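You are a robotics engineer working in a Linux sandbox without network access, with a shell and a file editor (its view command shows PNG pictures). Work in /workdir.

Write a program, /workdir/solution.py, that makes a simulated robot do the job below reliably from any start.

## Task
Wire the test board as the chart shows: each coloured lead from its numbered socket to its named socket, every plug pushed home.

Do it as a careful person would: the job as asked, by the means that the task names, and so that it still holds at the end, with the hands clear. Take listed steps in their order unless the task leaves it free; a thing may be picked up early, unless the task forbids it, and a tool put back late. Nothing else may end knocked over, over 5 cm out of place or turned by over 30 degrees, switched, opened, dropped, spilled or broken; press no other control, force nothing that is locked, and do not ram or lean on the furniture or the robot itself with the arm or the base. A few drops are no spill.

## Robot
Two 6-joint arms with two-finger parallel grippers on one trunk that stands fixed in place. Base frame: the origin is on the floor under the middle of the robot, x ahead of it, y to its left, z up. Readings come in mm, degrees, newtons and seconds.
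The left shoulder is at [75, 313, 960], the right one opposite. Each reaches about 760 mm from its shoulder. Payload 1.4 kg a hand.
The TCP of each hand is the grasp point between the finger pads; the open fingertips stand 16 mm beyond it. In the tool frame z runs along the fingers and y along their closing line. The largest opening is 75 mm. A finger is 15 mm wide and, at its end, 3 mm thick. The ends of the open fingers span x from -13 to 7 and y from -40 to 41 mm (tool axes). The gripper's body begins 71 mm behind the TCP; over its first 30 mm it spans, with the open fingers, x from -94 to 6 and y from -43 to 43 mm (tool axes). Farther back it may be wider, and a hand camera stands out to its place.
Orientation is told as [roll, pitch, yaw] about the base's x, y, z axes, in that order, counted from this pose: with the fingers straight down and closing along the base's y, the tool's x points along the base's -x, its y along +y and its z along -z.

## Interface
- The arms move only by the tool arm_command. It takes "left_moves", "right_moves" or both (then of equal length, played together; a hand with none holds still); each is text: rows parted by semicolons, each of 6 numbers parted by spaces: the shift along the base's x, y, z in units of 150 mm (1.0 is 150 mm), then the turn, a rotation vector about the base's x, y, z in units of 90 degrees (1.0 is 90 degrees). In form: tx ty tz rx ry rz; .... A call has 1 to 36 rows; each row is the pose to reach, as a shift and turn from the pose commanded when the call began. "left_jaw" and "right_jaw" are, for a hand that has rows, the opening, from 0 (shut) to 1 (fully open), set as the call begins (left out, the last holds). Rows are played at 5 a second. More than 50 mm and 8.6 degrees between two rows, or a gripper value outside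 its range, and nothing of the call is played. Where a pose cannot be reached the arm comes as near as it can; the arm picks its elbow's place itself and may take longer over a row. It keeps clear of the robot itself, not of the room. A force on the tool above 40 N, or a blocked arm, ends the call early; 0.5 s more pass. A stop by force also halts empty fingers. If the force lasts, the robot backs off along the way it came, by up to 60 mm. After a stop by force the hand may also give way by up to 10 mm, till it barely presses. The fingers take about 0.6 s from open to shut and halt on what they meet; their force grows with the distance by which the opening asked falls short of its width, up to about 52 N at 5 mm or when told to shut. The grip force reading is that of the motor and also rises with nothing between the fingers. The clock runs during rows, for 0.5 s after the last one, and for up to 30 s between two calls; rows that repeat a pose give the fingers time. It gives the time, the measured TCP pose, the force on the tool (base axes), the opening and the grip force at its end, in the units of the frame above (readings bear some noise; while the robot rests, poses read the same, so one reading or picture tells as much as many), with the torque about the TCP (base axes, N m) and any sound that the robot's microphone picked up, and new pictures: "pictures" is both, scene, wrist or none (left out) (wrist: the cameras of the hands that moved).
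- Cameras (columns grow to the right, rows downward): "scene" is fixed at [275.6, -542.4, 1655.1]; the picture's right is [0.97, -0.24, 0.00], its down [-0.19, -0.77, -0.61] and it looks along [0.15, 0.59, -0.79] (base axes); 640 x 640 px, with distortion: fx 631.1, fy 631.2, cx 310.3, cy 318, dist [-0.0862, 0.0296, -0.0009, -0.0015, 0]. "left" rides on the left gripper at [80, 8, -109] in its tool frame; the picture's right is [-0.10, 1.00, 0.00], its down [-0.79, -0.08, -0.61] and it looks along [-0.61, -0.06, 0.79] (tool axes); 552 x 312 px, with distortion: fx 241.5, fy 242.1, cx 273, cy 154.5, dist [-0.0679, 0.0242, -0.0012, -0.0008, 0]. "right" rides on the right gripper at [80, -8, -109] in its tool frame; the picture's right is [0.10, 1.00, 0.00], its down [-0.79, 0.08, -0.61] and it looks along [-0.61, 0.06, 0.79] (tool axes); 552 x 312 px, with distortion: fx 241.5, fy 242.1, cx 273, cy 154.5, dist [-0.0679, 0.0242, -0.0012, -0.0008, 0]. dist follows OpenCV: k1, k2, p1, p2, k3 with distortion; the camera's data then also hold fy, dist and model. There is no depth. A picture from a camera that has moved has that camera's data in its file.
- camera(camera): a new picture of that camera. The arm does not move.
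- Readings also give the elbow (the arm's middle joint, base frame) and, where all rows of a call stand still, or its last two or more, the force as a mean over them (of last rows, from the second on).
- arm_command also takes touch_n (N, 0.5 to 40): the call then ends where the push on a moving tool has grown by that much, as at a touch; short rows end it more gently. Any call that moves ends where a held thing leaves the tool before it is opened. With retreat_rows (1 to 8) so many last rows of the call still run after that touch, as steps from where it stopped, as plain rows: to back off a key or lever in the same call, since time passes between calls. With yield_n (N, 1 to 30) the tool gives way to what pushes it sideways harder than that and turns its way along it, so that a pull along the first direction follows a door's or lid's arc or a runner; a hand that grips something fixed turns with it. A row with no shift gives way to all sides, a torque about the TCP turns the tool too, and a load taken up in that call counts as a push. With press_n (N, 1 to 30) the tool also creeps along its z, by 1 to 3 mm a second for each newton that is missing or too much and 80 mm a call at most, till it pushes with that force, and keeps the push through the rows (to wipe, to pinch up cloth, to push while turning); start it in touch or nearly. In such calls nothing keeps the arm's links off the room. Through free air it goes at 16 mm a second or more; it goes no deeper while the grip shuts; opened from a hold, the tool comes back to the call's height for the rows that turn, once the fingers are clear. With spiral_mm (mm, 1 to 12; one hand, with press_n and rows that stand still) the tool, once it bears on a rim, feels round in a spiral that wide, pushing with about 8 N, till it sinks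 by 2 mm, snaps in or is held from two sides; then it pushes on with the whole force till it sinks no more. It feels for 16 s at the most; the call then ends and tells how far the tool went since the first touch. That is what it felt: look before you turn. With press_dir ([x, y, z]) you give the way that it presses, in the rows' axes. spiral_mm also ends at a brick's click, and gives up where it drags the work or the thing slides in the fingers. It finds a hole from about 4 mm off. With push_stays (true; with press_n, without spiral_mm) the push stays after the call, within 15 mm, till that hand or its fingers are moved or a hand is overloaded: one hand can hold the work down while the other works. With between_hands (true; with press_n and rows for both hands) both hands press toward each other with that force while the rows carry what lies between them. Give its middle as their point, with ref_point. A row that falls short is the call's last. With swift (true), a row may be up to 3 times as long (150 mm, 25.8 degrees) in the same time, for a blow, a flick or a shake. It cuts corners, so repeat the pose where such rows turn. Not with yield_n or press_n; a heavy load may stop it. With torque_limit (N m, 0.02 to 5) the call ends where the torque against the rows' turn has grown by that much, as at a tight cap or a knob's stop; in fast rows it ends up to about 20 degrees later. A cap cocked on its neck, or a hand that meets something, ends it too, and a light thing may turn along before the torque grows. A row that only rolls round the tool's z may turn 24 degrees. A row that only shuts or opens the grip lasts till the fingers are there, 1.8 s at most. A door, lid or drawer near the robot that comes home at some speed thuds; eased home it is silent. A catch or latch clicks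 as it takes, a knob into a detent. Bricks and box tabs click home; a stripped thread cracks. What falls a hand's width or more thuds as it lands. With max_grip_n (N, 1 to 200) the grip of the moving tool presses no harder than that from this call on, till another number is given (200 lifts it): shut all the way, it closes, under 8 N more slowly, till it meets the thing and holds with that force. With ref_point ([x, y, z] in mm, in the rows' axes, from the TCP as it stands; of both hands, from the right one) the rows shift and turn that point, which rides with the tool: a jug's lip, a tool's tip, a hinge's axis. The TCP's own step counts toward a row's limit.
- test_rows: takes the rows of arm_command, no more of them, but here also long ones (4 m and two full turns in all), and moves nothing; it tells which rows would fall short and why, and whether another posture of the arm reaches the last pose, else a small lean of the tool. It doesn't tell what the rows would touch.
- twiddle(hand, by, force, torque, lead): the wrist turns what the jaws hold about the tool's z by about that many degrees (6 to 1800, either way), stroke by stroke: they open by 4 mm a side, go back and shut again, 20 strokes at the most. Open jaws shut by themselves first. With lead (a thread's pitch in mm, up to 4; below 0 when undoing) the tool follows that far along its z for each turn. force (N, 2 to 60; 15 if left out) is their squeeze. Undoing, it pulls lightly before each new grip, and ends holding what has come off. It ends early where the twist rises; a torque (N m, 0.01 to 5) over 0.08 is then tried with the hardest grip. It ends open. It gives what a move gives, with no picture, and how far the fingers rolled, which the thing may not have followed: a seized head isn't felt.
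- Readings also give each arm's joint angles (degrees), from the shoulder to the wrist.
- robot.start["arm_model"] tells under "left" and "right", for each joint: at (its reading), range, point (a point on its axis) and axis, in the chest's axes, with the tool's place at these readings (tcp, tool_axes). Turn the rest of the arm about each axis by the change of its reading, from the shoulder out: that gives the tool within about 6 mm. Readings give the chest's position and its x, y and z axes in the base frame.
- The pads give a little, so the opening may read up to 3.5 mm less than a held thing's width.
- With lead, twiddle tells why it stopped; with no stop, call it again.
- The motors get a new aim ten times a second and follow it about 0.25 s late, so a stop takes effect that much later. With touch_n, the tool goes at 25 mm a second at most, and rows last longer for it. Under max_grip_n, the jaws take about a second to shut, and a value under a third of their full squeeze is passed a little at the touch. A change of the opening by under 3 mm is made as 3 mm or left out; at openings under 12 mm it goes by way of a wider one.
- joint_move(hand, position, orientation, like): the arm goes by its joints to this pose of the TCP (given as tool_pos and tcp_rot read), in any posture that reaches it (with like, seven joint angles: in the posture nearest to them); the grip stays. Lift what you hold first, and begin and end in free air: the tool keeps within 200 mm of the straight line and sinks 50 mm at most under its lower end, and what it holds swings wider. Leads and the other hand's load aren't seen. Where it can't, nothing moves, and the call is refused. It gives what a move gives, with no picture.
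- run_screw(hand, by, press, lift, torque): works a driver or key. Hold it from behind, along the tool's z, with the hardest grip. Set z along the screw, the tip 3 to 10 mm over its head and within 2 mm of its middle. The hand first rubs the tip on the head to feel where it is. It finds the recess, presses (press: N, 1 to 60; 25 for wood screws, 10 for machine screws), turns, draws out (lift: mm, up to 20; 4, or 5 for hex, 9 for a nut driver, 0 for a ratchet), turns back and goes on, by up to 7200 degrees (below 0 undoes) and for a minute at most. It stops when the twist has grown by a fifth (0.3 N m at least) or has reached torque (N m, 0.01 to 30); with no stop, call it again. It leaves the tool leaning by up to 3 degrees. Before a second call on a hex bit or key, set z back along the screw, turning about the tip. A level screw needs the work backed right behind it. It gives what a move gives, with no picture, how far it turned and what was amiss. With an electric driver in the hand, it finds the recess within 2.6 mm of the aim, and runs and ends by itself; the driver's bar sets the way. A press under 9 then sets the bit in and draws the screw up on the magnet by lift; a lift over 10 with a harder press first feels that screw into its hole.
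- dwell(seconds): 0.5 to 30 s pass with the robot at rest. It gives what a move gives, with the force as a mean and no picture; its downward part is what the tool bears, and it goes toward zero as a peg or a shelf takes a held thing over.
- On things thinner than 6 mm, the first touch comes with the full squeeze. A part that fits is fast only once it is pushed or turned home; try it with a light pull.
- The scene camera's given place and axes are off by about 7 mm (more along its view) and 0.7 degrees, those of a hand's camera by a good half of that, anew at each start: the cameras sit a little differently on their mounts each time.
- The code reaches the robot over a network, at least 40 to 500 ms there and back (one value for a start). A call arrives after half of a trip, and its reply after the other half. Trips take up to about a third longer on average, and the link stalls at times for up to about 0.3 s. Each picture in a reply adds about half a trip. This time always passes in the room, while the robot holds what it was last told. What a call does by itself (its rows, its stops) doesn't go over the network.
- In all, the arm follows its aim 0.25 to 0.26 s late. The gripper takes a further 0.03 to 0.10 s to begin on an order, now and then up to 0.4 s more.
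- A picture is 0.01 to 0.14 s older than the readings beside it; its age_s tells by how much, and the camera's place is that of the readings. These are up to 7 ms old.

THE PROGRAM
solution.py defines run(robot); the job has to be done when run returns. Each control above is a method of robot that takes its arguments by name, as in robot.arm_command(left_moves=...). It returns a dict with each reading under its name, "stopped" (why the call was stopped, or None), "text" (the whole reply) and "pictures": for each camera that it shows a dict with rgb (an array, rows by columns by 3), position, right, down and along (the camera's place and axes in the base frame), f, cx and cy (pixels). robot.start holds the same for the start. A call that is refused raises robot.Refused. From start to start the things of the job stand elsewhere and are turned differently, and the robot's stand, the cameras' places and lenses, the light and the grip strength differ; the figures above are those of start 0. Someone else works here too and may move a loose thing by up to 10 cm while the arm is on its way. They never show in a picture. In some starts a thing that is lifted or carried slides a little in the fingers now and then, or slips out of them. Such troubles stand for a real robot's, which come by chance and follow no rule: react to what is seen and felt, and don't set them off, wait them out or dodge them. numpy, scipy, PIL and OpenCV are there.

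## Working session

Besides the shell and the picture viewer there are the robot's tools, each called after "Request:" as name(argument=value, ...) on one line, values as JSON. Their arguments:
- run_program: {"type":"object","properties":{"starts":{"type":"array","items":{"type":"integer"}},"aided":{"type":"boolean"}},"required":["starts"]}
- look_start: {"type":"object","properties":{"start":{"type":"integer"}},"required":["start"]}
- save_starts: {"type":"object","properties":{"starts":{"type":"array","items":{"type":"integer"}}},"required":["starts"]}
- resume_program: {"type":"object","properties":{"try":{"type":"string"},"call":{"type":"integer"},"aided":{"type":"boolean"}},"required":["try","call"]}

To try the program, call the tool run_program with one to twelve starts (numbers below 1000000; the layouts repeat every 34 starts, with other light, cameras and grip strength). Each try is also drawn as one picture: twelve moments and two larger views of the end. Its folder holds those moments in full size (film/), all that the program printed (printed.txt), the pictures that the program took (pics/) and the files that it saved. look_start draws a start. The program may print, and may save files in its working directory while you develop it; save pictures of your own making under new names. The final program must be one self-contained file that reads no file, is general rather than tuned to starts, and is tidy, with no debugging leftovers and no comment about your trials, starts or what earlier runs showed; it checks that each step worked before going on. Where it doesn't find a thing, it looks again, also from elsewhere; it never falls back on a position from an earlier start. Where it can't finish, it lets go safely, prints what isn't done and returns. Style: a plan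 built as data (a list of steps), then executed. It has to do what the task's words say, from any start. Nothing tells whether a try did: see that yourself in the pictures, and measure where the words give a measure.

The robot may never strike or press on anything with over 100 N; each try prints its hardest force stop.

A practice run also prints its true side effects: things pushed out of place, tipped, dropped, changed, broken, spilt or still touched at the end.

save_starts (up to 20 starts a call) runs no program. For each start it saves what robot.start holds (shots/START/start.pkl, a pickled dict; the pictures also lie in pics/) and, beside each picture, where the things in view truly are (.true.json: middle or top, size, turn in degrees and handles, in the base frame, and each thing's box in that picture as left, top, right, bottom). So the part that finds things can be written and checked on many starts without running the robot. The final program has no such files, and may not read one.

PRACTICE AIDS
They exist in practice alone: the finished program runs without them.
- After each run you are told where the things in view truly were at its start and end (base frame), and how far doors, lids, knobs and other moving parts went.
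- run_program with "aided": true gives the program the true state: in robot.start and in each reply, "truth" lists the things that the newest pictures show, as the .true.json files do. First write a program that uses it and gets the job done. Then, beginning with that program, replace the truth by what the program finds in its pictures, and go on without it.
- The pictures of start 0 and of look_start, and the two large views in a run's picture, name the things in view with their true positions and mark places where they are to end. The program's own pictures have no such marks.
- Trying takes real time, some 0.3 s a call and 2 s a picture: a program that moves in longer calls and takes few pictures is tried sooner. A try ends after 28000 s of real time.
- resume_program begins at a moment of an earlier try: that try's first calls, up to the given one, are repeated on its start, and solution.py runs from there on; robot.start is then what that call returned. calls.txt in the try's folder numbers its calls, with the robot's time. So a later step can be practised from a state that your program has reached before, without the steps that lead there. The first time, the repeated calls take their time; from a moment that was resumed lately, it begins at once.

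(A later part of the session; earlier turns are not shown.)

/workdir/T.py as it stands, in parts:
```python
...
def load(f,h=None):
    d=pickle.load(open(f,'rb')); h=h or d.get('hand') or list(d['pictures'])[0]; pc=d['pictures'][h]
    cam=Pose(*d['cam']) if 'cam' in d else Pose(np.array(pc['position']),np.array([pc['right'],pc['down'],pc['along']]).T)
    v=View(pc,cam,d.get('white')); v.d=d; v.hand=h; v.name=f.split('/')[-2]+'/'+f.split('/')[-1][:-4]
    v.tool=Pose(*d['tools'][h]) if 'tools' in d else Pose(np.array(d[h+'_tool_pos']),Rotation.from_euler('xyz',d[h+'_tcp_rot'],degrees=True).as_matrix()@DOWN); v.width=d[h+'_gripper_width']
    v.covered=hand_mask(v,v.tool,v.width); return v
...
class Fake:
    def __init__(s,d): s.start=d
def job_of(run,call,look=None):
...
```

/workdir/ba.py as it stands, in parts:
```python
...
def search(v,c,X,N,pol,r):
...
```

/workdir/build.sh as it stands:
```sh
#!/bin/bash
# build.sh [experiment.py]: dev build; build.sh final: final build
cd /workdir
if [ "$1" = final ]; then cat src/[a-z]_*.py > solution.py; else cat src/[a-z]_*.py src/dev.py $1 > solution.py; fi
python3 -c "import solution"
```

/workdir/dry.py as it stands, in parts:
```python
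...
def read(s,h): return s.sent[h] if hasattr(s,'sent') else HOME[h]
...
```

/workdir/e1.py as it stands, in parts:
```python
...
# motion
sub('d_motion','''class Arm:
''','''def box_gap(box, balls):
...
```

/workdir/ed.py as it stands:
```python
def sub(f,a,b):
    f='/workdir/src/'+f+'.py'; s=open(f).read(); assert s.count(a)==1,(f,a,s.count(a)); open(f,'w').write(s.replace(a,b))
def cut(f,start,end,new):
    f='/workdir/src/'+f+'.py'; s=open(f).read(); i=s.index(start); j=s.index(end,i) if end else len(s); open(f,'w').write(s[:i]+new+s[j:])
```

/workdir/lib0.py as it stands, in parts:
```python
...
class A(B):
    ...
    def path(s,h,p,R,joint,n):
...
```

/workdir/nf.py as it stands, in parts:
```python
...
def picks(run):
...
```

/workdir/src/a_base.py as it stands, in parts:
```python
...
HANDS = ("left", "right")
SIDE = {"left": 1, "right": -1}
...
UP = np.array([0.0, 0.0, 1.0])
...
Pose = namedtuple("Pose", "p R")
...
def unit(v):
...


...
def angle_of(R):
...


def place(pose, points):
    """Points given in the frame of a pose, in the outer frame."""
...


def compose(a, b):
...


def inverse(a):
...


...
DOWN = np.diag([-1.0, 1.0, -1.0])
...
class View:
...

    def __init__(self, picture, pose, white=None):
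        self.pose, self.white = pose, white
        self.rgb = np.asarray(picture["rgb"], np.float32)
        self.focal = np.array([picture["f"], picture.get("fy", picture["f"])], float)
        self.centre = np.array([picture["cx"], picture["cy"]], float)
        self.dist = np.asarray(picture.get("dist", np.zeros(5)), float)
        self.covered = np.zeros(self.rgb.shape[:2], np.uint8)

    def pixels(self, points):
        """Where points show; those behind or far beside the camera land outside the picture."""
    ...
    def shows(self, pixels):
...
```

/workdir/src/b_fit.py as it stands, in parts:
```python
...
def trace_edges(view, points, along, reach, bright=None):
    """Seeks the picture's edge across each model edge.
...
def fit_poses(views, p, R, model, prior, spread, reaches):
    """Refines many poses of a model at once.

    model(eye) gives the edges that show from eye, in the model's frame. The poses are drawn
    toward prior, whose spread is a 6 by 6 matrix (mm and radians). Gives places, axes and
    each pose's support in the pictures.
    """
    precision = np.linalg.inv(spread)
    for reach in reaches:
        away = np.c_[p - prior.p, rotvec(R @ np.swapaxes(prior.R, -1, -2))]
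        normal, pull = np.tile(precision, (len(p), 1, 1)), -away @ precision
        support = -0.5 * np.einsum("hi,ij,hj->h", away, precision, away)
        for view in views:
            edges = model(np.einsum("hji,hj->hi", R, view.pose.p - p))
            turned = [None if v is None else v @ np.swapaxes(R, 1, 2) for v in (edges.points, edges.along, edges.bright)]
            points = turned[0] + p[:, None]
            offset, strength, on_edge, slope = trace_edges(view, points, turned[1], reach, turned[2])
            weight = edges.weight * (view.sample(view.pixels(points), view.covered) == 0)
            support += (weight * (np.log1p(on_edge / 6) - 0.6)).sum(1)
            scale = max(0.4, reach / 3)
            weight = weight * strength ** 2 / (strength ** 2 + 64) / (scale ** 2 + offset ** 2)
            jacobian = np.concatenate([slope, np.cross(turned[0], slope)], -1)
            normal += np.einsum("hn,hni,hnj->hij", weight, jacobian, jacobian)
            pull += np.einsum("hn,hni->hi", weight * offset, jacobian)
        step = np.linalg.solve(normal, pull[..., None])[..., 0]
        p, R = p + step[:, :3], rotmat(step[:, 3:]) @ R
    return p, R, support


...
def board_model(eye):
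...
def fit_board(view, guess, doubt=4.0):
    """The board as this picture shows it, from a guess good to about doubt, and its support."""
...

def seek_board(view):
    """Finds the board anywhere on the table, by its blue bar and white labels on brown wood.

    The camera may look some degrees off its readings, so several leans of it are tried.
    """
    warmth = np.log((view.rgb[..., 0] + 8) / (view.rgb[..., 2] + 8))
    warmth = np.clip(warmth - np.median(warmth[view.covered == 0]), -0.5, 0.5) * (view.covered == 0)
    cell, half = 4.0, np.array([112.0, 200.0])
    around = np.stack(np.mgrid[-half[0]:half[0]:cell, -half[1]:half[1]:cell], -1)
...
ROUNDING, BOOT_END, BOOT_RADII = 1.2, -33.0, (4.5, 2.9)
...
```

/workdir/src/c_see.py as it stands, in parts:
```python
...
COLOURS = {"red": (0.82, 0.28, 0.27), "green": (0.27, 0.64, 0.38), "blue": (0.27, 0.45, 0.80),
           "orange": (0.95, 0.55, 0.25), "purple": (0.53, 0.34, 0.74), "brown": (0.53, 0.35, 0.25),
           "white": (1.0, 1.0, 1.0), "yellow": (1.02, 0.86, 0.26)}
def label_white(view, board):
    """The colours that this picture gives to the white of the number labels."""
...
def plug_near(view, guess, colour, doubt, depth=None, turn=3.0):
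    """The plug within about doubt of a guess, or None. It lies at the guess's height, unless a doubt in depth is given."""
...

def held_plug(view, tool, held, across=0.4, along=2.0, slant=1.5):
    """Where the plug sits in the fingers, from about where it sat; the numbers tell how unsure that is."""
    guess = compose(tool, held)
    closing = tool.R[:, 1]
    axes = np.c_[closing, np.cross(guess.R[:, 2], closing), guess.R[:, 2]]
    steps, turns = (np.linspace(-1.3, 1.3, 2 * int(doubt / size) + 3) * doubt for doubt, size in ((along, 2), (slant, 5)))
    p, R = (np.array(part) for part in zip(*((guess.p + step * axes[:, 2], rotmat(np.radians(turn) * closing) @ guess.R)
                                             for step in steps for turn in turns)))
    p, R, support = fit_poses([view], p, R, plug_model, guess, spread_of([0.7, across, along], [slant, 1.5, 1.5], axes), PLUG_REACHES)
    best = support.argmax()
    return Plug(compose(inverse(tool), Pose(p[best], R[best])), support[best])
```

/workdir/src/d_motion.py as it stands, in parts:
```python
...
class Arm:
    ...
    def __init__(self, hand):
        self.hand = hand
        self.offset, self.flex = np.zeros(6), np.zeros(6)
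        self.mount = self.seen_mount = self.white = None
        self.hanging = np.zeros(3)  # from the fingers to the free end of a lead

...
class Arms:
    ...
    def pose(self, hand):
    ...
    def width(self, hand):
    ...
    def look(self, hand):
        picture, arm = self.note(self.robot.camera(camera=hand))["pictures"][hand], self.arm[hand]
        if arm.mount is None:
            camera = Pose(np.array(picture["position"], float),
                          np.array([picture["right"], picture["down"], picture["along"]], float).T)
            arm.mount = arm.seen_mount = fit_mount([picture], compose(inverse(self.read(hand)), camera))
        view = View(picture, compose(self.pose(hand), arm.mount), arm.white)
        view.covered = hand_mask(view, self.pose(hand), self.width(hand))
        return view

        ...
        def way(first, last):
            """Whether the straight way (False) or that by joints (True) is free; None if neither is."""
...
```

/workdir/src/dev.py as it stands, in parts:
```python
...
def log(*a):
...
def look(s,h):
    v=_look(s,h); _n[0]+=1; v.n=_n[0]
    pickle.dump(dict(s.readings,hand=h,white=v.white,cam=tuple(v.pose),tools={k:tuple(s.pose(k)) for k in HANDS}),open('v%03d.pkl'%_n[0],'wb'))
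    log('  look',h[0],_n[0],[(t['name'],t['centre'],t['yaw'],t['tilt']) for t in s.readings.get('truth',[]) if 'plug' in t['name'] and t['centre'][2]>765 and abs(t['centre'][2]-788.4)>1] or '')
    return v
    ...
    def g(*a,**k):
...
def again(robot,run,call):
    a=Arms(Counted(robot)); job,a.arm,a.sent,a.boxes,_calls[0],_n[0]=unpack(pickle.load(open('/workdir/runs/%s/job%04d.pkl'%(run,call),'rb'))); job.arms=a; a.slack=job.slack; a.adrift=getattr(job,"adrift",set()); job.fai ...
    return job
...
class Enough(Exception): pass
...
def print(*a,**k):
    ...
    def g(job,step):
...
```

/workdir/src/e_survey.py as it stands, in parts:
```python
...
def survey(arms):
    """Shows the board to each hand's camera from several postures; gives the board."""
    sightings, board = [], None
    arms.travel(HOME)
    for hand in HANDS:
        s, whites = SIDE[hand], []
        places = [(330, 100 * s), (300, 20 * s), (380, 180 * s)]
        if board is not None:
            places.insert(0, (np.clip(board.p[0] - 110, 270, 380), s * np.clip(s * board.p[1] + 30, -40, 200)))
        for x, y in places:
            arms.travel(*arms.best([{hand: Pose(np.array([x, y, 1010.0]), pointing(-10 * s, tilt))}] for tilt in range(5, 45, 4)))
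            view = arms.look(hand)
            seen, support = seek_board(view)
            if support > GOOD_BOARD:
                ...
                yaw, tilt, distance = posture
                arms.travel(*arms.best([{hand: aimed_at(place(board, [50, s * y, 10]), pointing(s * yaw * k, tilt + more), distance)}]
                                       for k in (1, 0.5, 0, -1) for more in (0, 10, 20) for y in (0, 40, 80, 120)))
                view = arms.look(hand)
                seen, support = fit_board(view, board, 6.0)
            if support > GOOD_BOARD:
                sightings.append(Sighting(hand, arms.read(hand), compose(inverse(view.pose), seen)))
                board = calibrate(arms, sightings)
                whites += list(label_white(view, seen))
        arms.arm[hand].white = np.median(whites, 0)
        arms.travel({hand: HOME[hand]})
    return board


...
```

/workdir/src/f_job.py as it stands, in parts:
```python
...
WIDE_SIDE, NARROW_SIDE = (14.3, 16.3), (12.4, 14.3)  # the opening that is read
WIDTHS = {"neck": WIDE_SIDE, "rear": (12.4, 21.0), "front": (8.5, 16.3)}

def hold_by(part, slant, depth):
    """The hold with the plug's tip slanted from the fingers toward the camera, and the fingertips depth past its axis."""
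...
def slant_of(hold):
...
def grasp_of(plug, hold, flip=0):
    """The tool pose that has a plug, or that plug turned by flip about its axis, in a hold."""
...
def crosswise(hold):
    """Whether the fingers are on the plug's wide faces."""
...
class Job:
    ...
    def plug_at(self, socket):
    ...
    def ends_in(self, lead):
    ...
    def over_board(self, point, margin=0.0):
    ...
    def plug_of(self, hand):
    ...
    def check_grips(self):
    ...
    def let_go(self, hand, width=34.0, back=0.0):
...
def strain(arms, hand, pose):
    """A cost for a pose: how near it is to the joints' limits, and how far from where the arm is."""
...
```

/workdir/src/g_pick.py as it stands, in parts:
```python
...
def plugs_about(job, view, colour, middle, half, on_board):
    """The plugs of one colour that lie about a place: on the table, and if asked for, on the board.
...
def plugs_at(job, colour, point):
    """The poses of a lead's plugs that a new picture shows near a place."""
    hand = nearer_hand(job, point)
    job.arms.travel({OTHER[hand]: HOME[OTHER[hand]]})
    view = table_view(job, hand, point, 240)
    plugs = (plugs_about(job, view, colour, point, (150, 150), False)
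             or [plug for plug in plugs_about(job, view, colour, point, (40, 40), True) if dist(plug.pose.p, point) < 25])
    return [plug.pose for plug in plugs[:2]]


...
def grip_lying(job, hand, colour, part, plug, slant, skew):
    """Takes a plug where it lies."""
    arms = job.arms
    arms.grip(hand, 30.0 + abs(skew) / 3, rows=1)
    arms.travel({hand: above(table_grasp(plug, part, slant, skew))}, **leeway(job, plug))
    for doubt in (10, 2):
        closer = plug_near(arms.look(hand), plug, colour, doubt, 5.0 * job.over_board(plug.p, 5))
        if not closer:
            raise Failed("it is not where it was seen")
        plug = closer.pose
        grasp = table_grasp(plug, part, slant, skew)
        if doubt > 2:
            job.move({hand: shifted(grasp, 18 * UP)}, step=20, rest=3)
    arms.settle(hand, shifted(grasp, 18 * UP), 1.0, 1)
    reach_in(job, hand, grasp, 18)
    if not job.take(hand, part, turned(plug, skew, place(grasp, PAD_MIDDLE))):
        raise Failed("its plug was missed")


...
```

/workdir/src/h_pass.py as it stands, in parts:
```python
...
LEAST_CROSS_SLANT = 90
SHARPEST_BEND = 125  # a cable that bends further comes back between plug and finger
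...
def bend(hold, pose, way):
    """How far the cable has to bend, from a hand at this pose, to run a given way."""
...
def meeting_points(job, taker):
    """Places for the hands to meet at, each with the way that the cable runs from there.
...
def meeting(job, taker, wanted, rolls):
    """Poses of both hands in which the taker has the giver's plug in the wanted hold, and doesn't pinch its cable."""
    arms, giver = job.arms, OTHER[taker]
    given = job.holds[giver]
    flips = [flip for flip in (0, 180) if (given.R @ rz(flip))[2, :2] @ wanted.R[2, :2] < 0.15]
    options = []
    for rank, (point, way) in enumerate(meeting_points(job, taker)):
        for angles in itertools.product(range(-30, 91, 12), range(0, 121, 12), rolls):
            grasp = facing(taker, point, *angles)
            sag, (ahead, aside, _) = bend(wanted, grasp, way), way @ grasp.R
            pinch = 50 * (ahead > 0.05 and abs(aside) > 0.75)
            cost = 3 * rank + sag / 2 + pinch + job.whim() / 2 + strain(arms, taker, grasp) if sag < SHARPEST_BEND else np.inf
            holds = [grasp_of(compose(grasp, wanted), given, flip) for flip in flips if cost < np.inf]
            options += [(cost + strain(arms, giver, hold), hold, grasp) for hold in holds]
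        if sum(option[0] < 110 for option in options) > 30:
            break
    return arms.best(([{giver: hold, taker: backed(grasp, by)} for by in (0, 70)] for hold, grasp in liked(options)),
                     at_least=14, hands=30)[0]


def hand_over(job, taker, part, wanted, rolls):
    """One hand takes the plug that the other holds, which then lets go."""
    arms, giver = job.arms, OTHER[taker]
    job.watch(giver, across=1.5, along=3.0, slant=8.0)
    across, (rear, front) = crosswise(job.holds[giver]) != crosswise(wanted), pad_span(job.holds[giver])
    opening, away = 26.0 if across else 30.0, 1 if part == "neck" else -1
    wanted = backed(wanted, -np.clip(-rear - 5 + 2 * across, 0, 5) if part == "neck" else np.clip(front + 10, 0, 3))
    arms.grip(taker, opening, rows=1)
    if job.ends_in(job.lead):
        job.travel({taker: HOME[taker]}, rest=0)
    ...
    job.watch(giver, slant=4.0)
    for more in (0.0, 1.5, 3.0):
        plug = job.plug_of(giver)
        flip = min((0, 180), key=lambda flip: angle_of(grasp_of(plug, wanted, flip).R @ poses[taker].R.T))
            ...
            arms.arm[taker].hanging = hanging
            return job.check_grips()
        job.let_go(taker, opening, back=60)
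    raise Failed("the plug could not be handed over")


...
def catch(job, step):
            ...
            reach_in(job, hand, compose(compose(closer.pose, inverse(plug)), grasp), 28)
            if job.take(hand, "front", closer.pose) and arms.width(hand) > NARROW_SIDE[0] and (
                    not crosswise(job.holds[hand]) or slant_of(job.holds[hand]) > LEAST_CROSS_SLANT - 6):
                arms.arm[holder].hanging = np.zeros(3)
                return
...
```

```bash
cd /workdir; cat > ev_pick.py <<'E'
from nf import *
runs=sys.argv[1:]
for run in runs:
    P=picks(run); i=0
    while i<len(P):
        p=P[i]; q=P[i+1] if i+1<len(P) and P[i+1]['k']==p['k']+1 and p['ok'] and p['k']%2==0 else None
        v=load(p['f']); t=time.process_time()
        a=plug_near(v,p['guess'],p['col'],10); b=plug_near(v,p['guess'],p['col'],18,5.0,6.0); t=time.process_time()-t
        s='%s %s %4d'%(run[-4:],p['col'][:2],p['call'])
        f=lambda r,g: 'NONE' if not r else '%3d %s t%2d'%(r.support,np.round(r.pose.p-g.p).astype(int),angle_of(r.pose.R@g.R.T))
        s+=' | old %s | new %s'%(f(a,p['guess']),f(b,p['guess']))
        if q:
            w=load(q['f'])
            if a: s+=' || old2 %s'%f(plug_near(w,a.pose,p['col'],2),a.pose)
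            if b: s+=' | new2 %s'%f(plug_near(w,b.pose,p['col'],6,3.0,4.0),b.pose)
        print(re.sub(' +',' ',s),'%.1fs'%t); i+=2 if q else 1
E
python3 ev_pick.py 044_start2040 044_start2045 044_start2050 044_start2055 043_start1021 043_start1026 2>&1 | tail -70
```

```text
2040 or 67 | old 66 [ 1 0 -2] t 0 | new 68 [ 3 -2 -4] t 1 || old2 61 [ 2 -4 -1] t 0 | new2 62 [ 1 -2 0] t 1 0.4s
2040 gr 262 | old 65 [-1 -4 0] t 0 | new 60 [-1 -5 -1] t 3 || old2 61 [ 0 -2 -1] t 1 | new2 49 [ 0 -2 -1] t 2 0.4s
2040 pu 429 | old 46 [ 2 -1 0] t 1 | new 45 [ 2 -1 0] t 1 || old2 30 [ 2 -1 -1] t 5 | new2 37 [-2 2 2] t 2 0.4s
2040 pu 611 | old 20 [-1 1 0] t 8 | new 37 [-3 -1 1] t23 || old2 NONE | new2 26 [1 8 4] t 3 0.4s
2040 pu 668 | old 38 [-4 3 -1] t 5 | new 49 [ 8 7 -14] t 2 || old2 26 [-3 -1 0] t 2 | new2 41 [ 4 0 -3] t 2 0.4s
2040 pu 889 | old 60 [ 1 -1 0] t 0 | new 61 [ 2 -3 -3] t 1 || old2 46 [ 0 0 -1] t 0 | new2 50 [ 0 -1 -1] t 0 0.4s
2045 or 56 | old 50 [ 0 -1 -1] t 1 | new 52 [ 0 -2 -2] t 1 || old2 42 [ 0 -2 0] t 1 | new2 43 [ 0 -2 -1] t 1 0.4s
2045 gr 209 | old 61 [ 1 -3 0] t 1 | new 62 [ 1 -2 1] t 2 || old2 48 [ 0 -1 0] t 2 | new2 48 [ 0 -1 -1] t 3 0.4s
2045 gr 269 | old 37 [2 8 0] t 3 | new 44 [1 3 6] t16 || old2 25 [-1 2 0] t 1 | new2 44 [-1 1 1] t 7 0.4s
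2045 gr 333 | old 38 [4 8 0] t 3 | new 37 [3 6 2] t 4 || old2 27 [ 0 -1 0] t 4 | new2 25 [-1 1 0] t 2 0.4s
2045 gr 355 | old 35 [2 6 0] t 4 | new 38 [1 3 4] t 9 || old2 34 [0 2 0] t 2 | new2 34 [-1 1 1] t 3 0.4s
2045 pu 480 | old 53 [-2 -1 0] t 0 | new 55 [-2 -2 -1] t 1 || old2 44 [ 1 -4 0] t 1 | new2 44 [ 1 -3 1] t 1 0.4s
2045 pu 523 | old NONE | new NONE 0.4s
2045 pu 582 | old NONE | new NONE 0.4s
2045 pu 599 | old NONE | new NONE 0.4s
2050 or 56 | old 55 [1 0 0] t 1 | new 48 [1 0 0] t 2 || old2 42 [ 0 -2 -1] t 1 | new2 42 [ 0 -2 -1] t 1 0.4s
2050 gr 194 | old 52 [-3 0 0] t 1 | new 54 [-3 -1 -1] t 2 || old2 46 [ 0 -4 0] t 0 | new2 47 [ 0 -3 0] t 0 0.4s
2050 pu 341 | old NONE | new 67 [15 -1 9] t 2 0.4s
2050 pu 353 | old 58 [13 -5 2] t 2 | new 63 [11 0 6] t 1 || old2 NONE | new2 55 [-5 -2 -6] t 2 0.4s
2050 pu 366 | old 68 [ 0 0 -1] t 1 | new 68 [ 1 -2 -2] t 1 || old2 62 [ 1 -4 0] t 0 | new2 62 [ 0 -2 1] t 0 0.4s
2050 pu 366 | old 45 [ 4 -4 0] t 1 | new 45 [ 4 -4 0] t 1 || old2 30 [3 0 0] t 3 | new2 41 [ 4 -1 1] t 2 0.4s
2050 br 516 | old 37 [-1 2 0] t 1 | new 37 [-1 2 0] t 1 || old2 31 [ 0 1 -1] t 0 | new2 32 [ 0 2 -1] t 0 0.4s
2050 ye 659 | old 39 [ 3 -2 0] t 1 | new 40 [ 3 -2 1] t 1 || old2 35 [-1 3 0] t 0 | new2 34 [-1 3 -1] t 0 0.4s
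2050 re 817 | old 39 [0 2 0] t 1 | new 40 [0 2 0] t 2 || old2 39 [ 0 1 -1] t 1 | new2 40 [-1 2 -1] t 0 0.4s
2050 bl 1147 | old NONE | new 48 [-12 -1 -12] t 3 0.4s
2050 bl 1159 | old 44 [-4 -2 -1] t 1 | new 45 [-3 0 -2] t 1 || old2 NONE | new2 41 [7 3 2] t 1 0.4s
2050 bl 1174 | old 36 [-6 -7 -2] t 2 | new 45 [-4 -1 -7] t 2 || old2 NONE | new2 41 [6 3 6] t 1 0.4s
2050 bl 1188 | old NONE | new 43 [-10 0 -14] t 3 0.4s
2050 bl 1200 | old 54 [ 2 0 -1] t 1 | new 55 [ 2 0 -1] t 2 || old2 47 [0 3 1] t 2 | new2 46 [-1 2 1] t 3 0.4s
2050 bl 1200 | old 27 [3 4 1] t 5 | new 48 [ 1 0 10] t14 || old2 24 [1 1 1] t 6 | new2 48 [0 0 1] t 1 0.4s
2050 wh 1345 | old 50 [ 3 -3 0] t 2 | new 52 [ 3 -3 -1] t 3 || old2 39 [ 0 -1 0] t 0 | new2 40 [ 0 -1 0] t 0 0.4s
2055 or 56 | old 48 [-1 0 0] t 2 | new 50 [-1 0 0] t 2 || old2 45 [ 0 -2 0] t 0 | new2 45 [ 0 -2 0] t 0 0.4s
2055 gr 207 | old 51 [ 1 -1 0] t 1 | new 52 [ 1 -1 0] t 2 || old2 51 [ 0 -3 0] t 0 | new2 51 [ 0 -2 0] t 0 0.4s
2055 pu 356 | old 51 [ 0 -2 0] t 1 | new 52 [ 0 -3 -1] t 2 || old2 46 [ 0 -3 0] t 1 | new2 46 [ 0 -2 0] t 1 0.4s
2055 br 499 | old 31 [-1 1 -1] t 1 | new 32 [-1 2 -1] t 2 || old2 30 [-1 2 -1] t 0 | new2 24 [-1 2 0] t 1 0.4s
2055 br 527 | old 20 [-1 1 0] t 5 | new 30 [-15 -1 0] t 2 || old2 NONE | new2 NONE 0.4s
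2055 br 652 | old 38 [-1 -2 0] t 5 | new 41 [-15 -4 -1] t 3 || old2 34 [0 0 0] t 2 | new2 35 [ 0 -3 -4] t 3 0.4s
1021 or 44 | old 53 [ 1 -2 0] t 1 | new 53 [ 1 -2 -1] t 1 || old2 35 [-1 -2 -1] t 1 | new2 36 [-1 -2 0] t 1 0.4s
1021 gr 193 | old 42 [0 0 0] t 1 | new 45 [ 0 -1 -1] t 2 || old2 38 [ 1 -3 -1] t 0 | new2 39 [ 1 -3 0] t 0 0.4s
1021 pu 384 | old 58 [ 1 -1 -1] t 0 | new 58 [ 1 -2 -2] t 1 || old2 54 [ 0 -4 0] t 0 | new2 54 [-1 -3 0] t 0 0.4s
1021 br 541 | old 62 [-1 0 0] t 1 | new 62 [-1 0 0] t 1 || old2 59 [-1 0 0] t 0 | new2 58 [-1 1 -1] t 0 0.4s
1021 ye 684 | old 59 [2 1 0] t 1 | new 59 [2 1 0] t 1 || old2 44 [-1 1 -1] t 0 | new2 44 [-2 2 -1] t 0 0.4s
1021 re 812 | old 59 [ 1 0 -1] t 1 | new 60 [ 1 2 -2] t 3 || old2 52 [-1 1 0] t 0 | new2 51 [-1 0 1] t 0 0.4s
1021 bl 961 | old 45 [-1 1 0] t 1 | new 48 [-2 3 -3] t 3 || old2 54 [0 1 0] t 0 | new2 47 [0 1 0] t 1 0.4s
1021 wh 1107 | old 41 [ 1 -1 -1] t 1 | new 43 [ 2 -2 -2] t 3 || old2 32 [ 1 -3 0] t 2 | new2 33 [ 1 -3 0] t 2 0.4s
1026 or 44 | old 38 [0 0 0] t 2 | new 39 [0 0 0] t 3 || old2 33 [ 0 -3 0] t 0 | new2 34 [ 0 -4 -1] t 0 0.4s
1026 gr 183 | old 37 [ 1 -2 0] t 2 | new 38 [ 1 -2 0] t 2 || old2 33 [-1 -2 0] t 0 | new2 33 [-1 -3 -1] t 1 0.4s
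1026 pu 321 | old 58 [-4 -2 -1] t 0 | new 59 [-3 -2 -2] t 0 || old2 51 [ 0 1 -1] t 0 | new2 51 [0 1 0] t 0 0.4s
1026 pu 321 | old 37 [-2 -2 0] t 1 | new 38 [-2 -2 0] t 1 || old2 29 [ 0 -2 0] t 0 | new2 28 [ 0 -2 0] t 0 0.4s
1026 br 484 | old 22 [ 0 -1 0] t 2 | new 24 [ 0 1 -2] t 4 || old2 22 [-1 2 0] t 0 | new2 22 [-1 1 0] t 0 0.4s
1026 ye 620 | old 30 [ 3 -1 0] t 1 | new 30 [ 2 -2 0] t 1 || old2 31 [-1 2 0] t 1 | new2 31 [-1 2 0] t 1 0.4s
1026 re 784 | old 24 [-1 -3 0] t 2 | new 26 [-1 -5 -1] t 1 || old2 22 [0 0 0] t 0 | new2 22 [0 0 0] t 1 0.4s
1026 bl 967 | old 27 [ 1 1 -1] t 1 | new 28 [ 1 3 -2] t 1 || old2 27 [-1 4 -1] t 1 | new2 28 [-1 3 0] t 1 0.4s
1026 bl 967 | old 25 [-1 0 -1] t 1 | new 26 [-2 3 -3] t 3 || old2 25 [ 0 2 -1] t 0 | new2 26 [0 1 0] t 0 0.4s
1026 wh 1112 | old 65 [ 3 -1 0] t 1 | new 61 [ 2 -1 3] t 2 || old2 59 [0 0 0] t 0 | new2 60 [1 1 0] t 3 0.4s
```

```bash
cd /workdir; cat > ev_cam.py <<'E'
from T import *
import re
seen=set()
for d in sorted(glob.glob('runs/0[2-4]*_start*'))[::-1]:
    st=d.split('start')[-1]
    if st in seen or not os.path.exists(d+'/log.txt') or not os.path.exists(d+'/v001.pkl'): continue
    L=open(d+'/log.txt').read()
    if 'seek_board' not in L: continue
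    seen.add(st); s=st.rjust(5)
    sb=[float(l.split()[-1]) for l in L.split('\n') if l.startswith('seek_board')]
    sup={h:[] for h in HANDS}; hl={h:[] for h in HANDS}
    for l in L.split('\n'):
        if l.startswith('  look'): h=l.split()[1]; h={'l':'left','r':'right'}[h]
        if l.startswith('plug_near') and 'NONE' not in l: sup[h].append(float(l.split()[2]))
        if l.startswith('held_plug'): hl[h].append(float(l.split()[2]))
    for h,k in zip(HANDS,(0,-1)):
        s+=' | %s board %3d near %s held %s'%(h[0],sb[k],np.percentile(sup[h] or [0],[10,50]).astype(int),np.percentile(hl[h] or [0],[10,50]).astype(int))
    print(s)
E
python3 ev_cam.py; ls shots | wc -l
```

```text
 2055 | l board 1025 near [42 50] held [30 38] | r board 750 near [25 34] held [20 28]
 2050 | l board 829 near [37 54] held [26 34] | r board 989 near [31 46] held [28 34]
 2045 | l board 1009 near [36 53] held [28 38] | r board 983 near [43 58] held [21 28]
 2040 | l board 647 near [45 62] held [31 40] | r board 866 near [29 64] held [28 33]
 1047 | l board 692 near [36 43] held [21 31] | r board 739 near [35 55] held [26 29]
 1039 | l board 825 near [35 48] held [30 34] | r board 778 near [33 51] held [25 32]
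 1026 | l board 578 near [31 40] held [18 22] | r board 580 near [23 37] held [17 22]
 1021 | l board 741 near [37 51] held [17 29] | r board 961 near [45 67] held [36 44]
    6 | l board 606 near [31 43] held [27 30] | r board 933 near [73 82] held [35 40]
    4 | l board 638 near [49 61] held [27 35] | r board 851 near [42 64] held [34 38]
   19 | l board 866 near [53 67] held [35 43] | r board 776 near [42 80] held [29 38]
    1 | l board 797 near [44 50] held [29 33] | r board 661 near [53 66] held [23 24]
   30 | l board 830 near [51 65] held [34 43] | r board 883 near [40 62] held [31 35]
   14 | l board 805 near [35 52] held [24 31] | r board 907 near [44 68] held [30 37]
   13 | l board 870 near [46 56] held [29 39] | r board 851 near [37 50] held [28 35]
    0 | l board 813 near [32 66] held [33 40] | r board 911 near [39 55] held [31 39]
    2 | l board 671 near [32 48] held [20 28] | r board 819 near [32 46] held [34 40]
   11 | l board 784 near [58 61] held [0 0] | r board 787 near [44 44] held [0 0]
   27 | l board 790 near [0 0] held [0 0] | r board 662 near [0 0] held [0 0]
   23 | l board 741 near [0 0] held [0 0] | r board 586 near [0 0] held [0 0]
36
```

```bash
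cd /workdir; cat > ev_cam2.py <<'E'
from T import *
for run in '044_start2055 044_start2050 044_start2045 044_start2040 043_start1047 043_start1039 043_start1026 043_start1021 042_start6 042_start4 042_start19 042_start1 041_start30 041_start14'.split():
    call=int(sorted(glob.glob(f'runs/{run}/job*.pkl'))[0][-8:-4]); job=job_of(run,call)
    out={h:[] for h in HANDS}
    for n in range(1,13):
        v=load(f'runs/{run}/v{n:03d}.pkl'); b,s=fit_board(v,job.board,6.0)
        if s<250: continue
        e=board_model(((v.pose.p-b.p)@b.R)[None]); pts=place(b,e.points)
        _,st,on,_=trace_edges(v,pts,e.along@b.R.T,1.5,e.bright@b.R.T)
        ok=(e.weight[0]>0)&v.shows(v.pixels(pts))
        g=v.rgb-cv2.GaussianBlur(v.rgb,(0,0),1.5)
        out[v.hand].append((np.median(on[ok]),np.percentile(on[ok],75),s/ok.sum(),np.median(np.abs(g))))
    print(run,*[(h[0],np.median(out[h],0).round(2).tolist(),job.arms.arm[h].white.astype(int).tolist()) for h in HANDS])
E
python3 ev_cam2.py
```

```text
044_start2055 ('l', [94.48, 129.11, 1.86, 1.3], [207, 202, 188]) ('r', [52.52, 74.5, 1.36, 1.28], [193, 187, 172])
044_start2050 ('l', [82.49, 114.08, 1.76, 1.91], [243, 227, 212]) ('r', [73.12, 103.69, 1.56, 1.3], [191, 189, 182])
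044_start2045 ('l', [102.01, 142.79, 1.94, 1.97], [206, 209, 199]) ('r', [74.59, 106.01, 1.62, 1.24], [192, 195, 187])
044_start2040 ('l', [52.83, 88.29, 1.32, 1.62], [254, 254, 254]) ('r', [65.58, 91.75, 1.5, 2.08], [198, 197, 186])
043_start1047 ('l', [64.03, 87.75, 1.52, 1.44], [176, 168, 149]) ('r', [61.11, 87.42, 1.49, 1.81], [168, 165, 148])
043_start1039 ('l', [74.42, 104.01, 1.66, 1.08], [213, 199, 184]) ('r', [66.12, 95.04, 1.49, 1.26], [177, 168, 158])
043_start1026 ('l', [50.03, 72.18, 1.33, 0.91], [180, 178, 171]) ('r', [37.82, 55.24, 1.05, 0.89], [161, 173, 175])
043_start1021 ('l', [62.65, 90.02, 1.55, 1.95], [198, 195, 189]) ('r', [101.6, 147.9, 1.91, 1.58], [202, 199, 191])
042_start6 ('l', [51.36, 74.15, 1.38, 1.8], [236, 223, 213]) ('r', [93.91, 135.3, 1.85, 1.16], [243, 232, 219])
042_start4 ('l', [95.89, 123.82, 1.84, 1.94], [196, 197, 183]) ('r', [81.26, 116.24, 1.72, 2.12], [162, 155, 142])
042_start19 ('l', [101.17, 149.5, 1.92, 1.3], [245, 246, 229]) ('r', [81.7, 119.64, 1.7, 1.76], [210, 206, 195])
042_start1 ('l', [75.72, 107.49, 1.7, 1.34], [207, 203, 186]) ('r', [44.74, 67.41, 1.23, 1.0], [206, 201, 181])
041_start30 ('l', [89.31, 124.46, 1.82, 2.42], [241, 249, 244]) ('r', [89.01, 125.53, 1.77, 2.2], [179, 187, 180])
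041_start14 ('l', [78.2, 106.57, 1.61, 1.9], [197, 197, 196]) ('r', [83.91, 120.93, 1.77, 1.61], [175, 172, 165])
```

```bash
cd /workdir; python3 - <<'E'
import glob,re,collections
for d in sorted(glob.glob('runs/04[1-4]_start*')):
    out=collections.OrderedDict()
    for l in open(d+'/log.txt'):
        if l.startswith('KEEP'): w=l.split(); st=w[1][:4]+' '+w[2][:2]+' '+(w[5] if len(w)>5 else '')
        m=re.match(r'  mv (.) .* w ([\d.]+)',l)
        if m and (7<float(m[2])<12.4 or 16.3<float(m[2])<21): out.setdefault((st,m[1]),[]).append(float(m[2]))
    print(d[5:],[(k,len(v),v[0],v[-1]) for k,v in out.items()])
E
./S 044_start2055 900; ./K 044_start2055 874 200 'meeting|STEPFAIL' 250
```

```text
041_start1 []
041_start14 []
041_start30 []
041_start4 []
042_start1 []
042_start19 [(('take wh 1175', 'r'), 3, 16.9, 16.8), (('take wh 1209', 'r'), 2, 16.6, 16.6)]
042_start4 [(('take br 516', 'l'), 1, 17.0, 17.0), (('take re 797', 'l'), 1, 16.9, 16.9)]
042_start6 []
043_start1021 []
043_start1026 []
043_start1039 []
043_start1047 [(('give bl 1568', 'r'), 1, 20.6, 20.6)]
044_start2040 []
044_start2045 [(('pick gr 269', 'r'), 1, 19.7, 19.7), (('pick gr 333', 'r'), 1, 19.5, 19.5), (('give pu 502', 'r'), 1, 9.2, 9.2)]
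044_start2050 []
044_start2055 [(('take pu 446', 'r'), 1, 16.4, 16.4), (('take br 863', 'r'), 3, 16.9, 16.6), (('take br 898', 'r'), 2, 16.9, 16.9), (('pull br 1176', 'r'), 1, 17.2, 17.2)]

orange(l): pick@56 give@77 take@91 catc@106 plug@121 take@151 plug@169
green(l): pick@207 give@228 take@241 catc@254 plug@269 take@301 plug@320
purple(r): pick@356 take@376 catc@391 plug@407 take@446 plug@473
brown(r): pick@499!check_grips<the plug has s> pick@527!grip_lying<it is not wher> pick@652 give@786 take@799 catc@813 plug@828 take@863!hand_over<the plug could> take@898 plug@932!check_grips<the plug has s> pick@949!find_lying<it was not fou> pick@1067!find_lying<it was not fou> pull@1176!grip_seated<its plug was m> pick@1191
```

```bash
cd /workdir; for c in 446 863 898; do ./K 044_start2055 $c 200 'meeting|STEPFAIL|held_plug|look r|w 1[567]\.[0-9] *$' 200 | grep -v '^mv l' | head -12; echo; done; grep -h '^meeting' runs/04[34]*/log.txt | wc -l
```

```text
held_plug 41.79 [-8.9 -0.1 8.4] slant 76.77 lean 97.41 centre [548.5 164.9 936.1]
meeting left [542.8 -23.3 1055.9] [45.5 -9.4 -126] 34.68 right [526.5 -57.6 1055] [-98.5 -44.7 165.4] 26.84 margin 39.58
held_plug 31.11 [-8.9 -0.3 8.5] slant 76.47 lean 71.19 centre [534.2 -39.5 1054.3]
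look r 88
look r 89
mv r [530.3 -62.1 1052.8] [-96.8 -44.8 166.6] err [1.1 -0.4 0.1] F [-2.08 -1.02 -0.33] w 16.4
look r 90
look r 91
mv r [531.6 -62.7 1052.8] [-98.4 -45.9 165.6] err [0 -0.5 -2.5] F [-0.84 -0.87 -0.2] w 15.1
look r 92
held_plug 29.21 [7 -0.5 26] slant 33.62 lean 71.9 centre [538.1 -47.4 1054.4]

held_plug 36.48 [-9.7 -0.4 7.9] slant 89.28 lean 107.34 centre [548.5 78.9 937.6]
meeting left [486.9 -50.8 1033.6] [67.8 -21.5 -141.7] 42.27 right [467.8 -83.8 1041] [-83.1 -29.8 156.5] 30.77 margin 36.84
held_plug 28.99 [-9.7 -0.4 7.9] slant 89.28 lean 67.84 centre [475.6 -68.7 1035.9]
look r 178
look r 179
mv r [471.2 -83.1 1038.7] [-82.7 -32 155.7] err [1.4 -0.9 -1.2] F [0.19 -1.92 -0.29] w 16.9
look r 180
look r 181
mv r [471.5 -87.8 1037.8] [-84.8 -33.3 159.7] err [-0.2 0.2 -0.8] F [0.39 -0.6 -1.41] w 16.9
look r 182
look r 183
mv r [470.4 -88.8 1038.7] [-84.3 -32.9 157.8] err [0.5 -0.5 -2.5] F [0.54 -0.79 0.41] w 16.6

held_plug 28.33 [-9.7 -0.3 7.9] slant 90.25 lean 69.58 centre [476.9 -69.1 1038.4]
meeting left [487.1 -50.9 1033.4] [68.1 -21.9 -142.7] 42.21 right [467.8 -83.8 1041] [-83.1 -29.8 156.5] 30.77 margin 36.84
held_plug 32.02 [-9.7 -0.3 7.9] slant 89.52 lean 68.29 centre [475.3 -69.1 1037.2]
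look r 186
look r 187
mv r [468.1 -87.6 1037.8] [-84.8 -32.2 156.8] err [0.4 -0.5 -0.3] F [1.49 -0.29 -1.19] w 16.9
look r 188
look r 189
mv r [470.6 -87.5 1038.1] [-84.7 -31.4 157.2] err [0 -0.5 -0.5] F [-0.1 -0.02 -0.14] w 16.9
look r 190
look r 191
mv r [469.5 -89.2 1039.5] [-84.6 -32.5 157.4] err [0.8 -1 0.9] F [-3.9 -0.59 0.23] w 15.3

150
```

```bash
cd /workdir; cat > ev_pinch.py <<'E'
from T import *
import re
rows=[]
for d in sorted(glob.glob('runs/04[1-9]_start*')+glob.glob('runs/05*_start*')):
    run=d[5:]
    for blk in open(d+'/log.txt').read().split('KEEP ')[1:]:
        w=blk.split('\n')[0].split()
        if w[0]!='take_from_helper': continue
        job=job_of(run,int(w[4])); hand=w[2]; lead=[l for l in job.leads if l.colour==w[1]][0]
        if not job.ends_in(lead): continue
        m=[l for l in blk.split('\n') if l.startswith('meeting')]
        if not m: continue
        a=re.search(hand+r' (\[.*?\]) (\[.*?\])',m[0]); pose=Pose(np.array(eval(a[1])),Rotation.from_euler('xyz',eval(a[2]),degrees=True).as_matrix()@DOWN)
        ws=[float(x) for x in re.findall(r'  mv %s .* w ([\d.]+)'%hand[0],blk.split('meeting')[1])]
        takes=[b for a,b in zip(ws,ws[1:]) if a>22 and b<22]
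        hold=hold_by('neck',35,8); way=unit(place(job.plug_at(job.ends_in(lead)[0]),BOOT_END*UP)-pose.p)
        rows.append((round(bend(hold,pose,way)),(way@pose.R).round(2).tolist(),run[-4:],w[1][:2],takes))
for r in sorted(rows,key=lambda r:r[0]):
    if len(r[4])>1 or r[0]>0: print(*r)
E
python3 ev_pinch.py | awk '{ if (NF>7 || NR%3==0) print }'
```

```text
78 [0.63, -0.35, -0.69] art4 or [15.2]
81 [0.68, -0.3, -0.67] art4 gr [15.2]
85 [0.0, 0.99, -0.1] 1026 ye [15.1]
85 [-0.0, -0.99, -0.1] 1047 br [14.9]
85 [0.0, 0.99, -0.1] 2050 wh [15.2]
91 [0.73, -0.48, -0.49] rt14 or [15.0]
95 [0.0, -0.99, 0.1] rt19 re [15.0]
95 [-0.0, -0.99, 0.1] 1021 or [15.0]
95 [0.0, -0.99, 0.1] 1021 re [15.3]
95 [0.0, -0.99, 0.1] 1026 or [15.1]
95 [0.0, -0.99, 0.1] 1026 re [15.1]
95 [-0.0, 0.99, 0.1] 1039 br [15.0]
95 [-0.0, -0.99, 0.1] 1047 pu [15.1]
95 [0.0, -0.99, 0.1] 1047 bl [15.1]
95 [0.0, -0.99, 0.1] 2045 gr [14.9]
95 [-0.0, -0.99, 0.1] 2050 bl [15.2]
100 [0.25, 0.97, 0.03] rt30 pu [15.6]
102 [0.5, -0.86, -0.1] rt19 pu [15.0]
103 [0.26, -0.96, 0.1] art1 or [15.1]
103 [0.26, 0.96, 0.1] rt19 wh [16.9, 16.9, 16.8]
103 [0.26, 0.96, 0.1] rt19 wh [16.6, 16.6, 16.1]
103 [0.26, -0.96, 0.1] art4 br [17.0, 15.1]
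103 [0.26, -0.96, 0.1] art4 re [16.9, 15.1]
104 [0.91, -0.25, -0.33] rt14 bl [15.5]
107 [0.76, -0.62, -0.17] rt14 pu [15.3]
108 [0.7, 0.7, -0.11] 2055 pu [16.4, 15.1]
109 [0.7, -0.7, -0.1] 1021 br [15.0]
111 [0.14, 0.93, 0.35] rt30 ye [15.2]
112 [0.67, 0.75, -0.01] 2040 or [15.4]
113 [0.74, 0.67, -0.04] 2055 br [16.9, 16.9, 16.6]
113 [0.74, 0.67, -0.04] 2055 br [16.9, 16.9, 15.3]
114 [0.86, 0.5, -0.1] art4 pu [15.3]
114 [0.86, 0.5, -0.1] 2055 gr [15.1]
119 [0.7, 0.7, 0.11] rt19 ye [15.3]
130 [0.93, -0.35, 0.13] rt14 wh [15.3]
```

```bash
cd /workdir; cat > /tmp/e.py <<'E'
import sys; sys.path.insert(0,'/workdir')
from ed import *
# crispness
sub('a_base','''    def __init__(self, picture, pose, white=None):
        self.pose, self.white = pose, white
''','''    def __init__(self, picture, pose, white=None, crisp=1.0):
        self.pose, self.white, self.crisp = pose, white, crisp
''')
sub('b_fit','np.log1p(on_edge / 6)','np.log1p(on_edge / (6 * view.crisp))')
sub('b_fit','''def seek_board(view):''','''def crispness(view, board):
    """How strongly a picture shows the board's edges, as a share of what a bright, sharp camera does."""
    edges = board_model(place(inverse(board), [view.pose.p]))
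    points = place(board, edges.points)
    strength = trace_edges(view, points, edges.along @ board.R.T, 1.5)[2]
    return np.clip(np.median(strength[(edges.weight[0] > 0) & view.shows(view.pixels(points))]) / 70, 0.5, 1.0)


def seek_board(view):''')
sub('d_motion','''        self.mount = self.seen_mount = self.white = None
''','''        self.mount = self.seen_mount = None
        self.white, self.crisp = None, 1.0  # how its camera shows white paper, and edges
''')
sub('d_motion','arm.mount), arm.white)','arm.mount), arm.white, arm.crisp)')
sub('e_survey','s, whites = SIDE[hand], []','s, whites, crisp = SIDE[hand], [], []')
sub('e_survey','''                whites += list(label_white(view, seen))
        arms.arm[hand].white = np.median(whites, 0)
''','''                whites += list(label_white(view, seen))
                crisp.append(crispness(view, seen))
        arms.arm[hand].white, arms.arm[hand].crisp = np.median(whites, 0), np.median(crisp)
''')
# picks
sub('c_see','''def held_plug(''','''def lying_near(view, guess, colour, doubt):
    """The plug that lies near a guess, or None: flat and within doubt of it, unless it fits much better farther off or tilted."""
    flat, loose = plug_near(view, guess, colour, doubt), plug_near(view, guess, colour, doubt + 8, 5.0, 7.0)
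    return flat if flat and (not loose or flat.support > loose.support - 4) else loose


def held_plug(''')
sub('g_pick','''        closer = plug_near(arms.look(hand), plug, colour, doubt, 5.0 * job.over_board(plug.p, 5))
''','''        closer = lying_near(arms.look(hand), plug, colour, doubt)
''')
# hand-over
sub('f_job','"front": (8.5, 16.3)','"front": (12.4, 16.3)')
sub('h_pass','''    for rank, (point, way) in enumerate(meeting_points(job, taker)):
''','''    whims = {roll: job.whim() for roll in rolls}
    for rank, (point, way) in enumerate(meeting_points(job, taker)):
        whim = job.whim()
''')
sub('h_pass','''            pinch = 50 * (ahead > 0.05 and abs(aside) > 0.75)
            cost = 3 * rank + sag / 2 + pinch + job.whim() / 2 + strain(arms, taker, grasp) if sag < SHARPEST_BEND else np.inf
            holds = [grasp_of(compose(grasp, wanted), given, flip) for flip in flips if cost < np.inf]
            options += [(cost + strain(arms, giver, hold), hold, grasp) for hold in holds]
''','''            pinch = 50 * (ahead > 0.05 and abs(aside) > (0.55 if sag > 98 else 0.75))
            cost = 3 * rank + sag / 2 + pinch + whim + whims[angles[2]]
            cost += strain(arms, taker, grasp) if sag < SHARPEST_BEND else np.inf
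            holds = [grasp_of(compose(grasp, wanted), given, flip) for flip in flips if cost < np.inf]
            options += [(cost + strain(arms, giver, hold), hold, grasp) for hold in holds]
''')
sub('h_pass','else np.clip(front + 10, 0, 3))','else np.clip(front / 2 + 5, 0, 2))')
sub('h_pass','''    for more in (0.0, 1.5, 3.0):
        plug = job.plug_of(giver)''','''    more = 0.0
    for _ in range(3):
        plug = job.plug_of(giver)''')
sub('h_pass','''            return job.check_grips()
        job.let_go(taker, opening, back=60)''','''            return job.check_grips()
        more += 1.5 if arms.width(taker) > WIDE_SIDE[0] else -1.5
        job.let_go(taker, opening, back=60)''')
sub('h_pass',''' and arms.width(hand) > NARROW_SIDE[0] and (
                    not crosswise(job.holds[hand]) or slant_of(job.holds[hand]) > LEAST_CROSS_SLANT - 6):''',''' and (
                    not crosswise(job.holds[hand]) or slant_of(job.holds[hand]) > LEAST_CROSS_SLANT - 6):''')
sub('dev',"white=v.white,","white=v.white,crisp=v.crisp,")
sub('dev',"job.arms=a; a.slack=job.slack; a.adrift","[vars(x).setdefault('crisp',1.0) for x in list(a.arm.values())+job.views]; job.arms=a; a.slack=job.slack; a.adrift")
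E
python3 /tmp/e.py; sed -i "s/v=View(pc,cam,d.get('white'));/v=View(pc,cam,d.get('white'),d.get('crisp',1.0));/" T.py; sed -n '/^def hand_over/,/^def give_to/p' src/h_pass.py | head -14; cp exp.py exp_inject.py; echo "MAXFAIL=7" > exp.py; ./build.sh exp.py
```

```text
def hand_over(job, taker, part, wanted, rolls):
    """One hand takes the plug that the other holds, which then lets go."""
    arms, giver = job.arms, OTHER[taker]
    job.watch(giver, across=1.5, along=3.0, slant=8.0)
    across, (rear, front) = crosswise(job.holds[giver]) != crosswise(wanted), pad_span(job.holds[giver])
    opening, away = 26.0 if across else 30.0, 1 if part == "neck" else -1
    wanted = backed(wanted, -np.clip(-rear - 5 + 2 * across, 0, 5) if part == "neck" else np.clip(front / 2 + 5, 0, 2))
    arms.grip(taker, opening, rows=1)
    if job.ends_in(job.lead):
        job.travel({taker: HOME[taker]}, rest=0)
    poses = meeting(job, taker, wanted, rolls)
    if job.ends_in(job.lead):
        job.travel({giver: poses[giver]}, step=25, rest=0)
    job.travel({giver: poses[giver], taker: backed(poses[taker], 70)}, step=25)
```

```bash
cd /workdir; cat > /tmp/t.py <<'E'
import sys; sys.path.insert(0,'/workdir')
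from T import *
run='043_start1026'; job=job_of(run,44); 
for cr in (1.0,0.54):
    out=[]
    for v in job.views: v.crisp=cr
    for c in COLOURS:
        seen=[p for v in job.views for p in plugs_about(job,v,c,place(job.board,[30,0,0]),(330,480),None)]
        out.append((c,[(int(p.support),*p.pose.p[:2].round().astype(int).tolist()) for p in seen]))
    print(cr); [print('  ',o) for o in out]
E
python3 /tmp/t.py; N=1 timeout 500 python3 dry.py 2 2>&1 | tail -5 | cut -c1-300
```

```text
1.0
   ('red', [(46, 329, -153), (39, 376, -145), (53, 330, -153)])
   ('green', [(68, 527, 245), (63, 567, 258), (62, 568, 260), (60, 529, 247), (38, 562, 270)])
   ('blue', [(38, 611, -230), (68, 656, -205), (65, 615, -216), (46, 615, -220), (44, 655, -209)])
   ('orange', [(65, 365, 272), (54, 323, 271), (62, 324, 273), (60, 366, 274)])
   ('purple', [(60, 772, 221), (60, 731, 226), (61, 776, 218), (59, 735, 223)])
   ('brown', [(41, 558, -241), (39, 518, -244), (59, 564, -226), (48, 521, -230), (53, 565, -224), (51, 523, -228)])
   ('white', [(55, 439, 251), (51, 477, 238), (63, 478, 241), (56, 439, 254)])
   ('yellow', [(46, 375, -214), (62, 377, -213), (53, 335, -209)])
0.54
   ('red', [(71, 329, -153), (60, 376, -145), (81, 330, -153)])
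   ('green', [(98, 527, 245), (92, 567, 258), (89, 568, 260), (86, 529, 247), (59, 562, 270), (52, 524, 259)])
   ('blue', [(59, 611, -230), (39, 650, -220), (99, 656, -205), (96, 615, -216), (73, 615, -220), (69, 655, -209)])
   ('orange', [(94, 365, 272), (77, 323, 271), (91, 324, 273), (88, 366, 274), (48, 368, -262)])
   ('purple', [(88, 772, 221), (88, 731, 226), (88, 776, 218), (88, 735, 223)])
   ('brown', [(62, 558, -241), (60, 518, -244), (90, 564, -226), (75, 521, -230), (78, 565, -224), (74, 523, -228), (51, 377, -203)])
   ('white', [(80, 439, 251), (74, 477, 238), (86, 478, 241), (77, 439, 254)])
   ('yellow', [(67, 375, -214), (55, 333, -209), (90, 377, -213), (80, 335, -209)])
2 [398.  56.] orL25/35 9s
```

```bash
cd /workdir; cat > /tmp/e.py <<'E'
import sys; sys.path.insert(0,'/workdir')
from ed import *
sub('g_pick','return [plug.pose for plug in plugs[:2]]','return [plug.pose for plug in plugs[:2] if plug.support > 0.65 * plugs[0].support]')
E
python3 /tmp/e.py; ./build.sh exp.py
```

```text
(no output)
```

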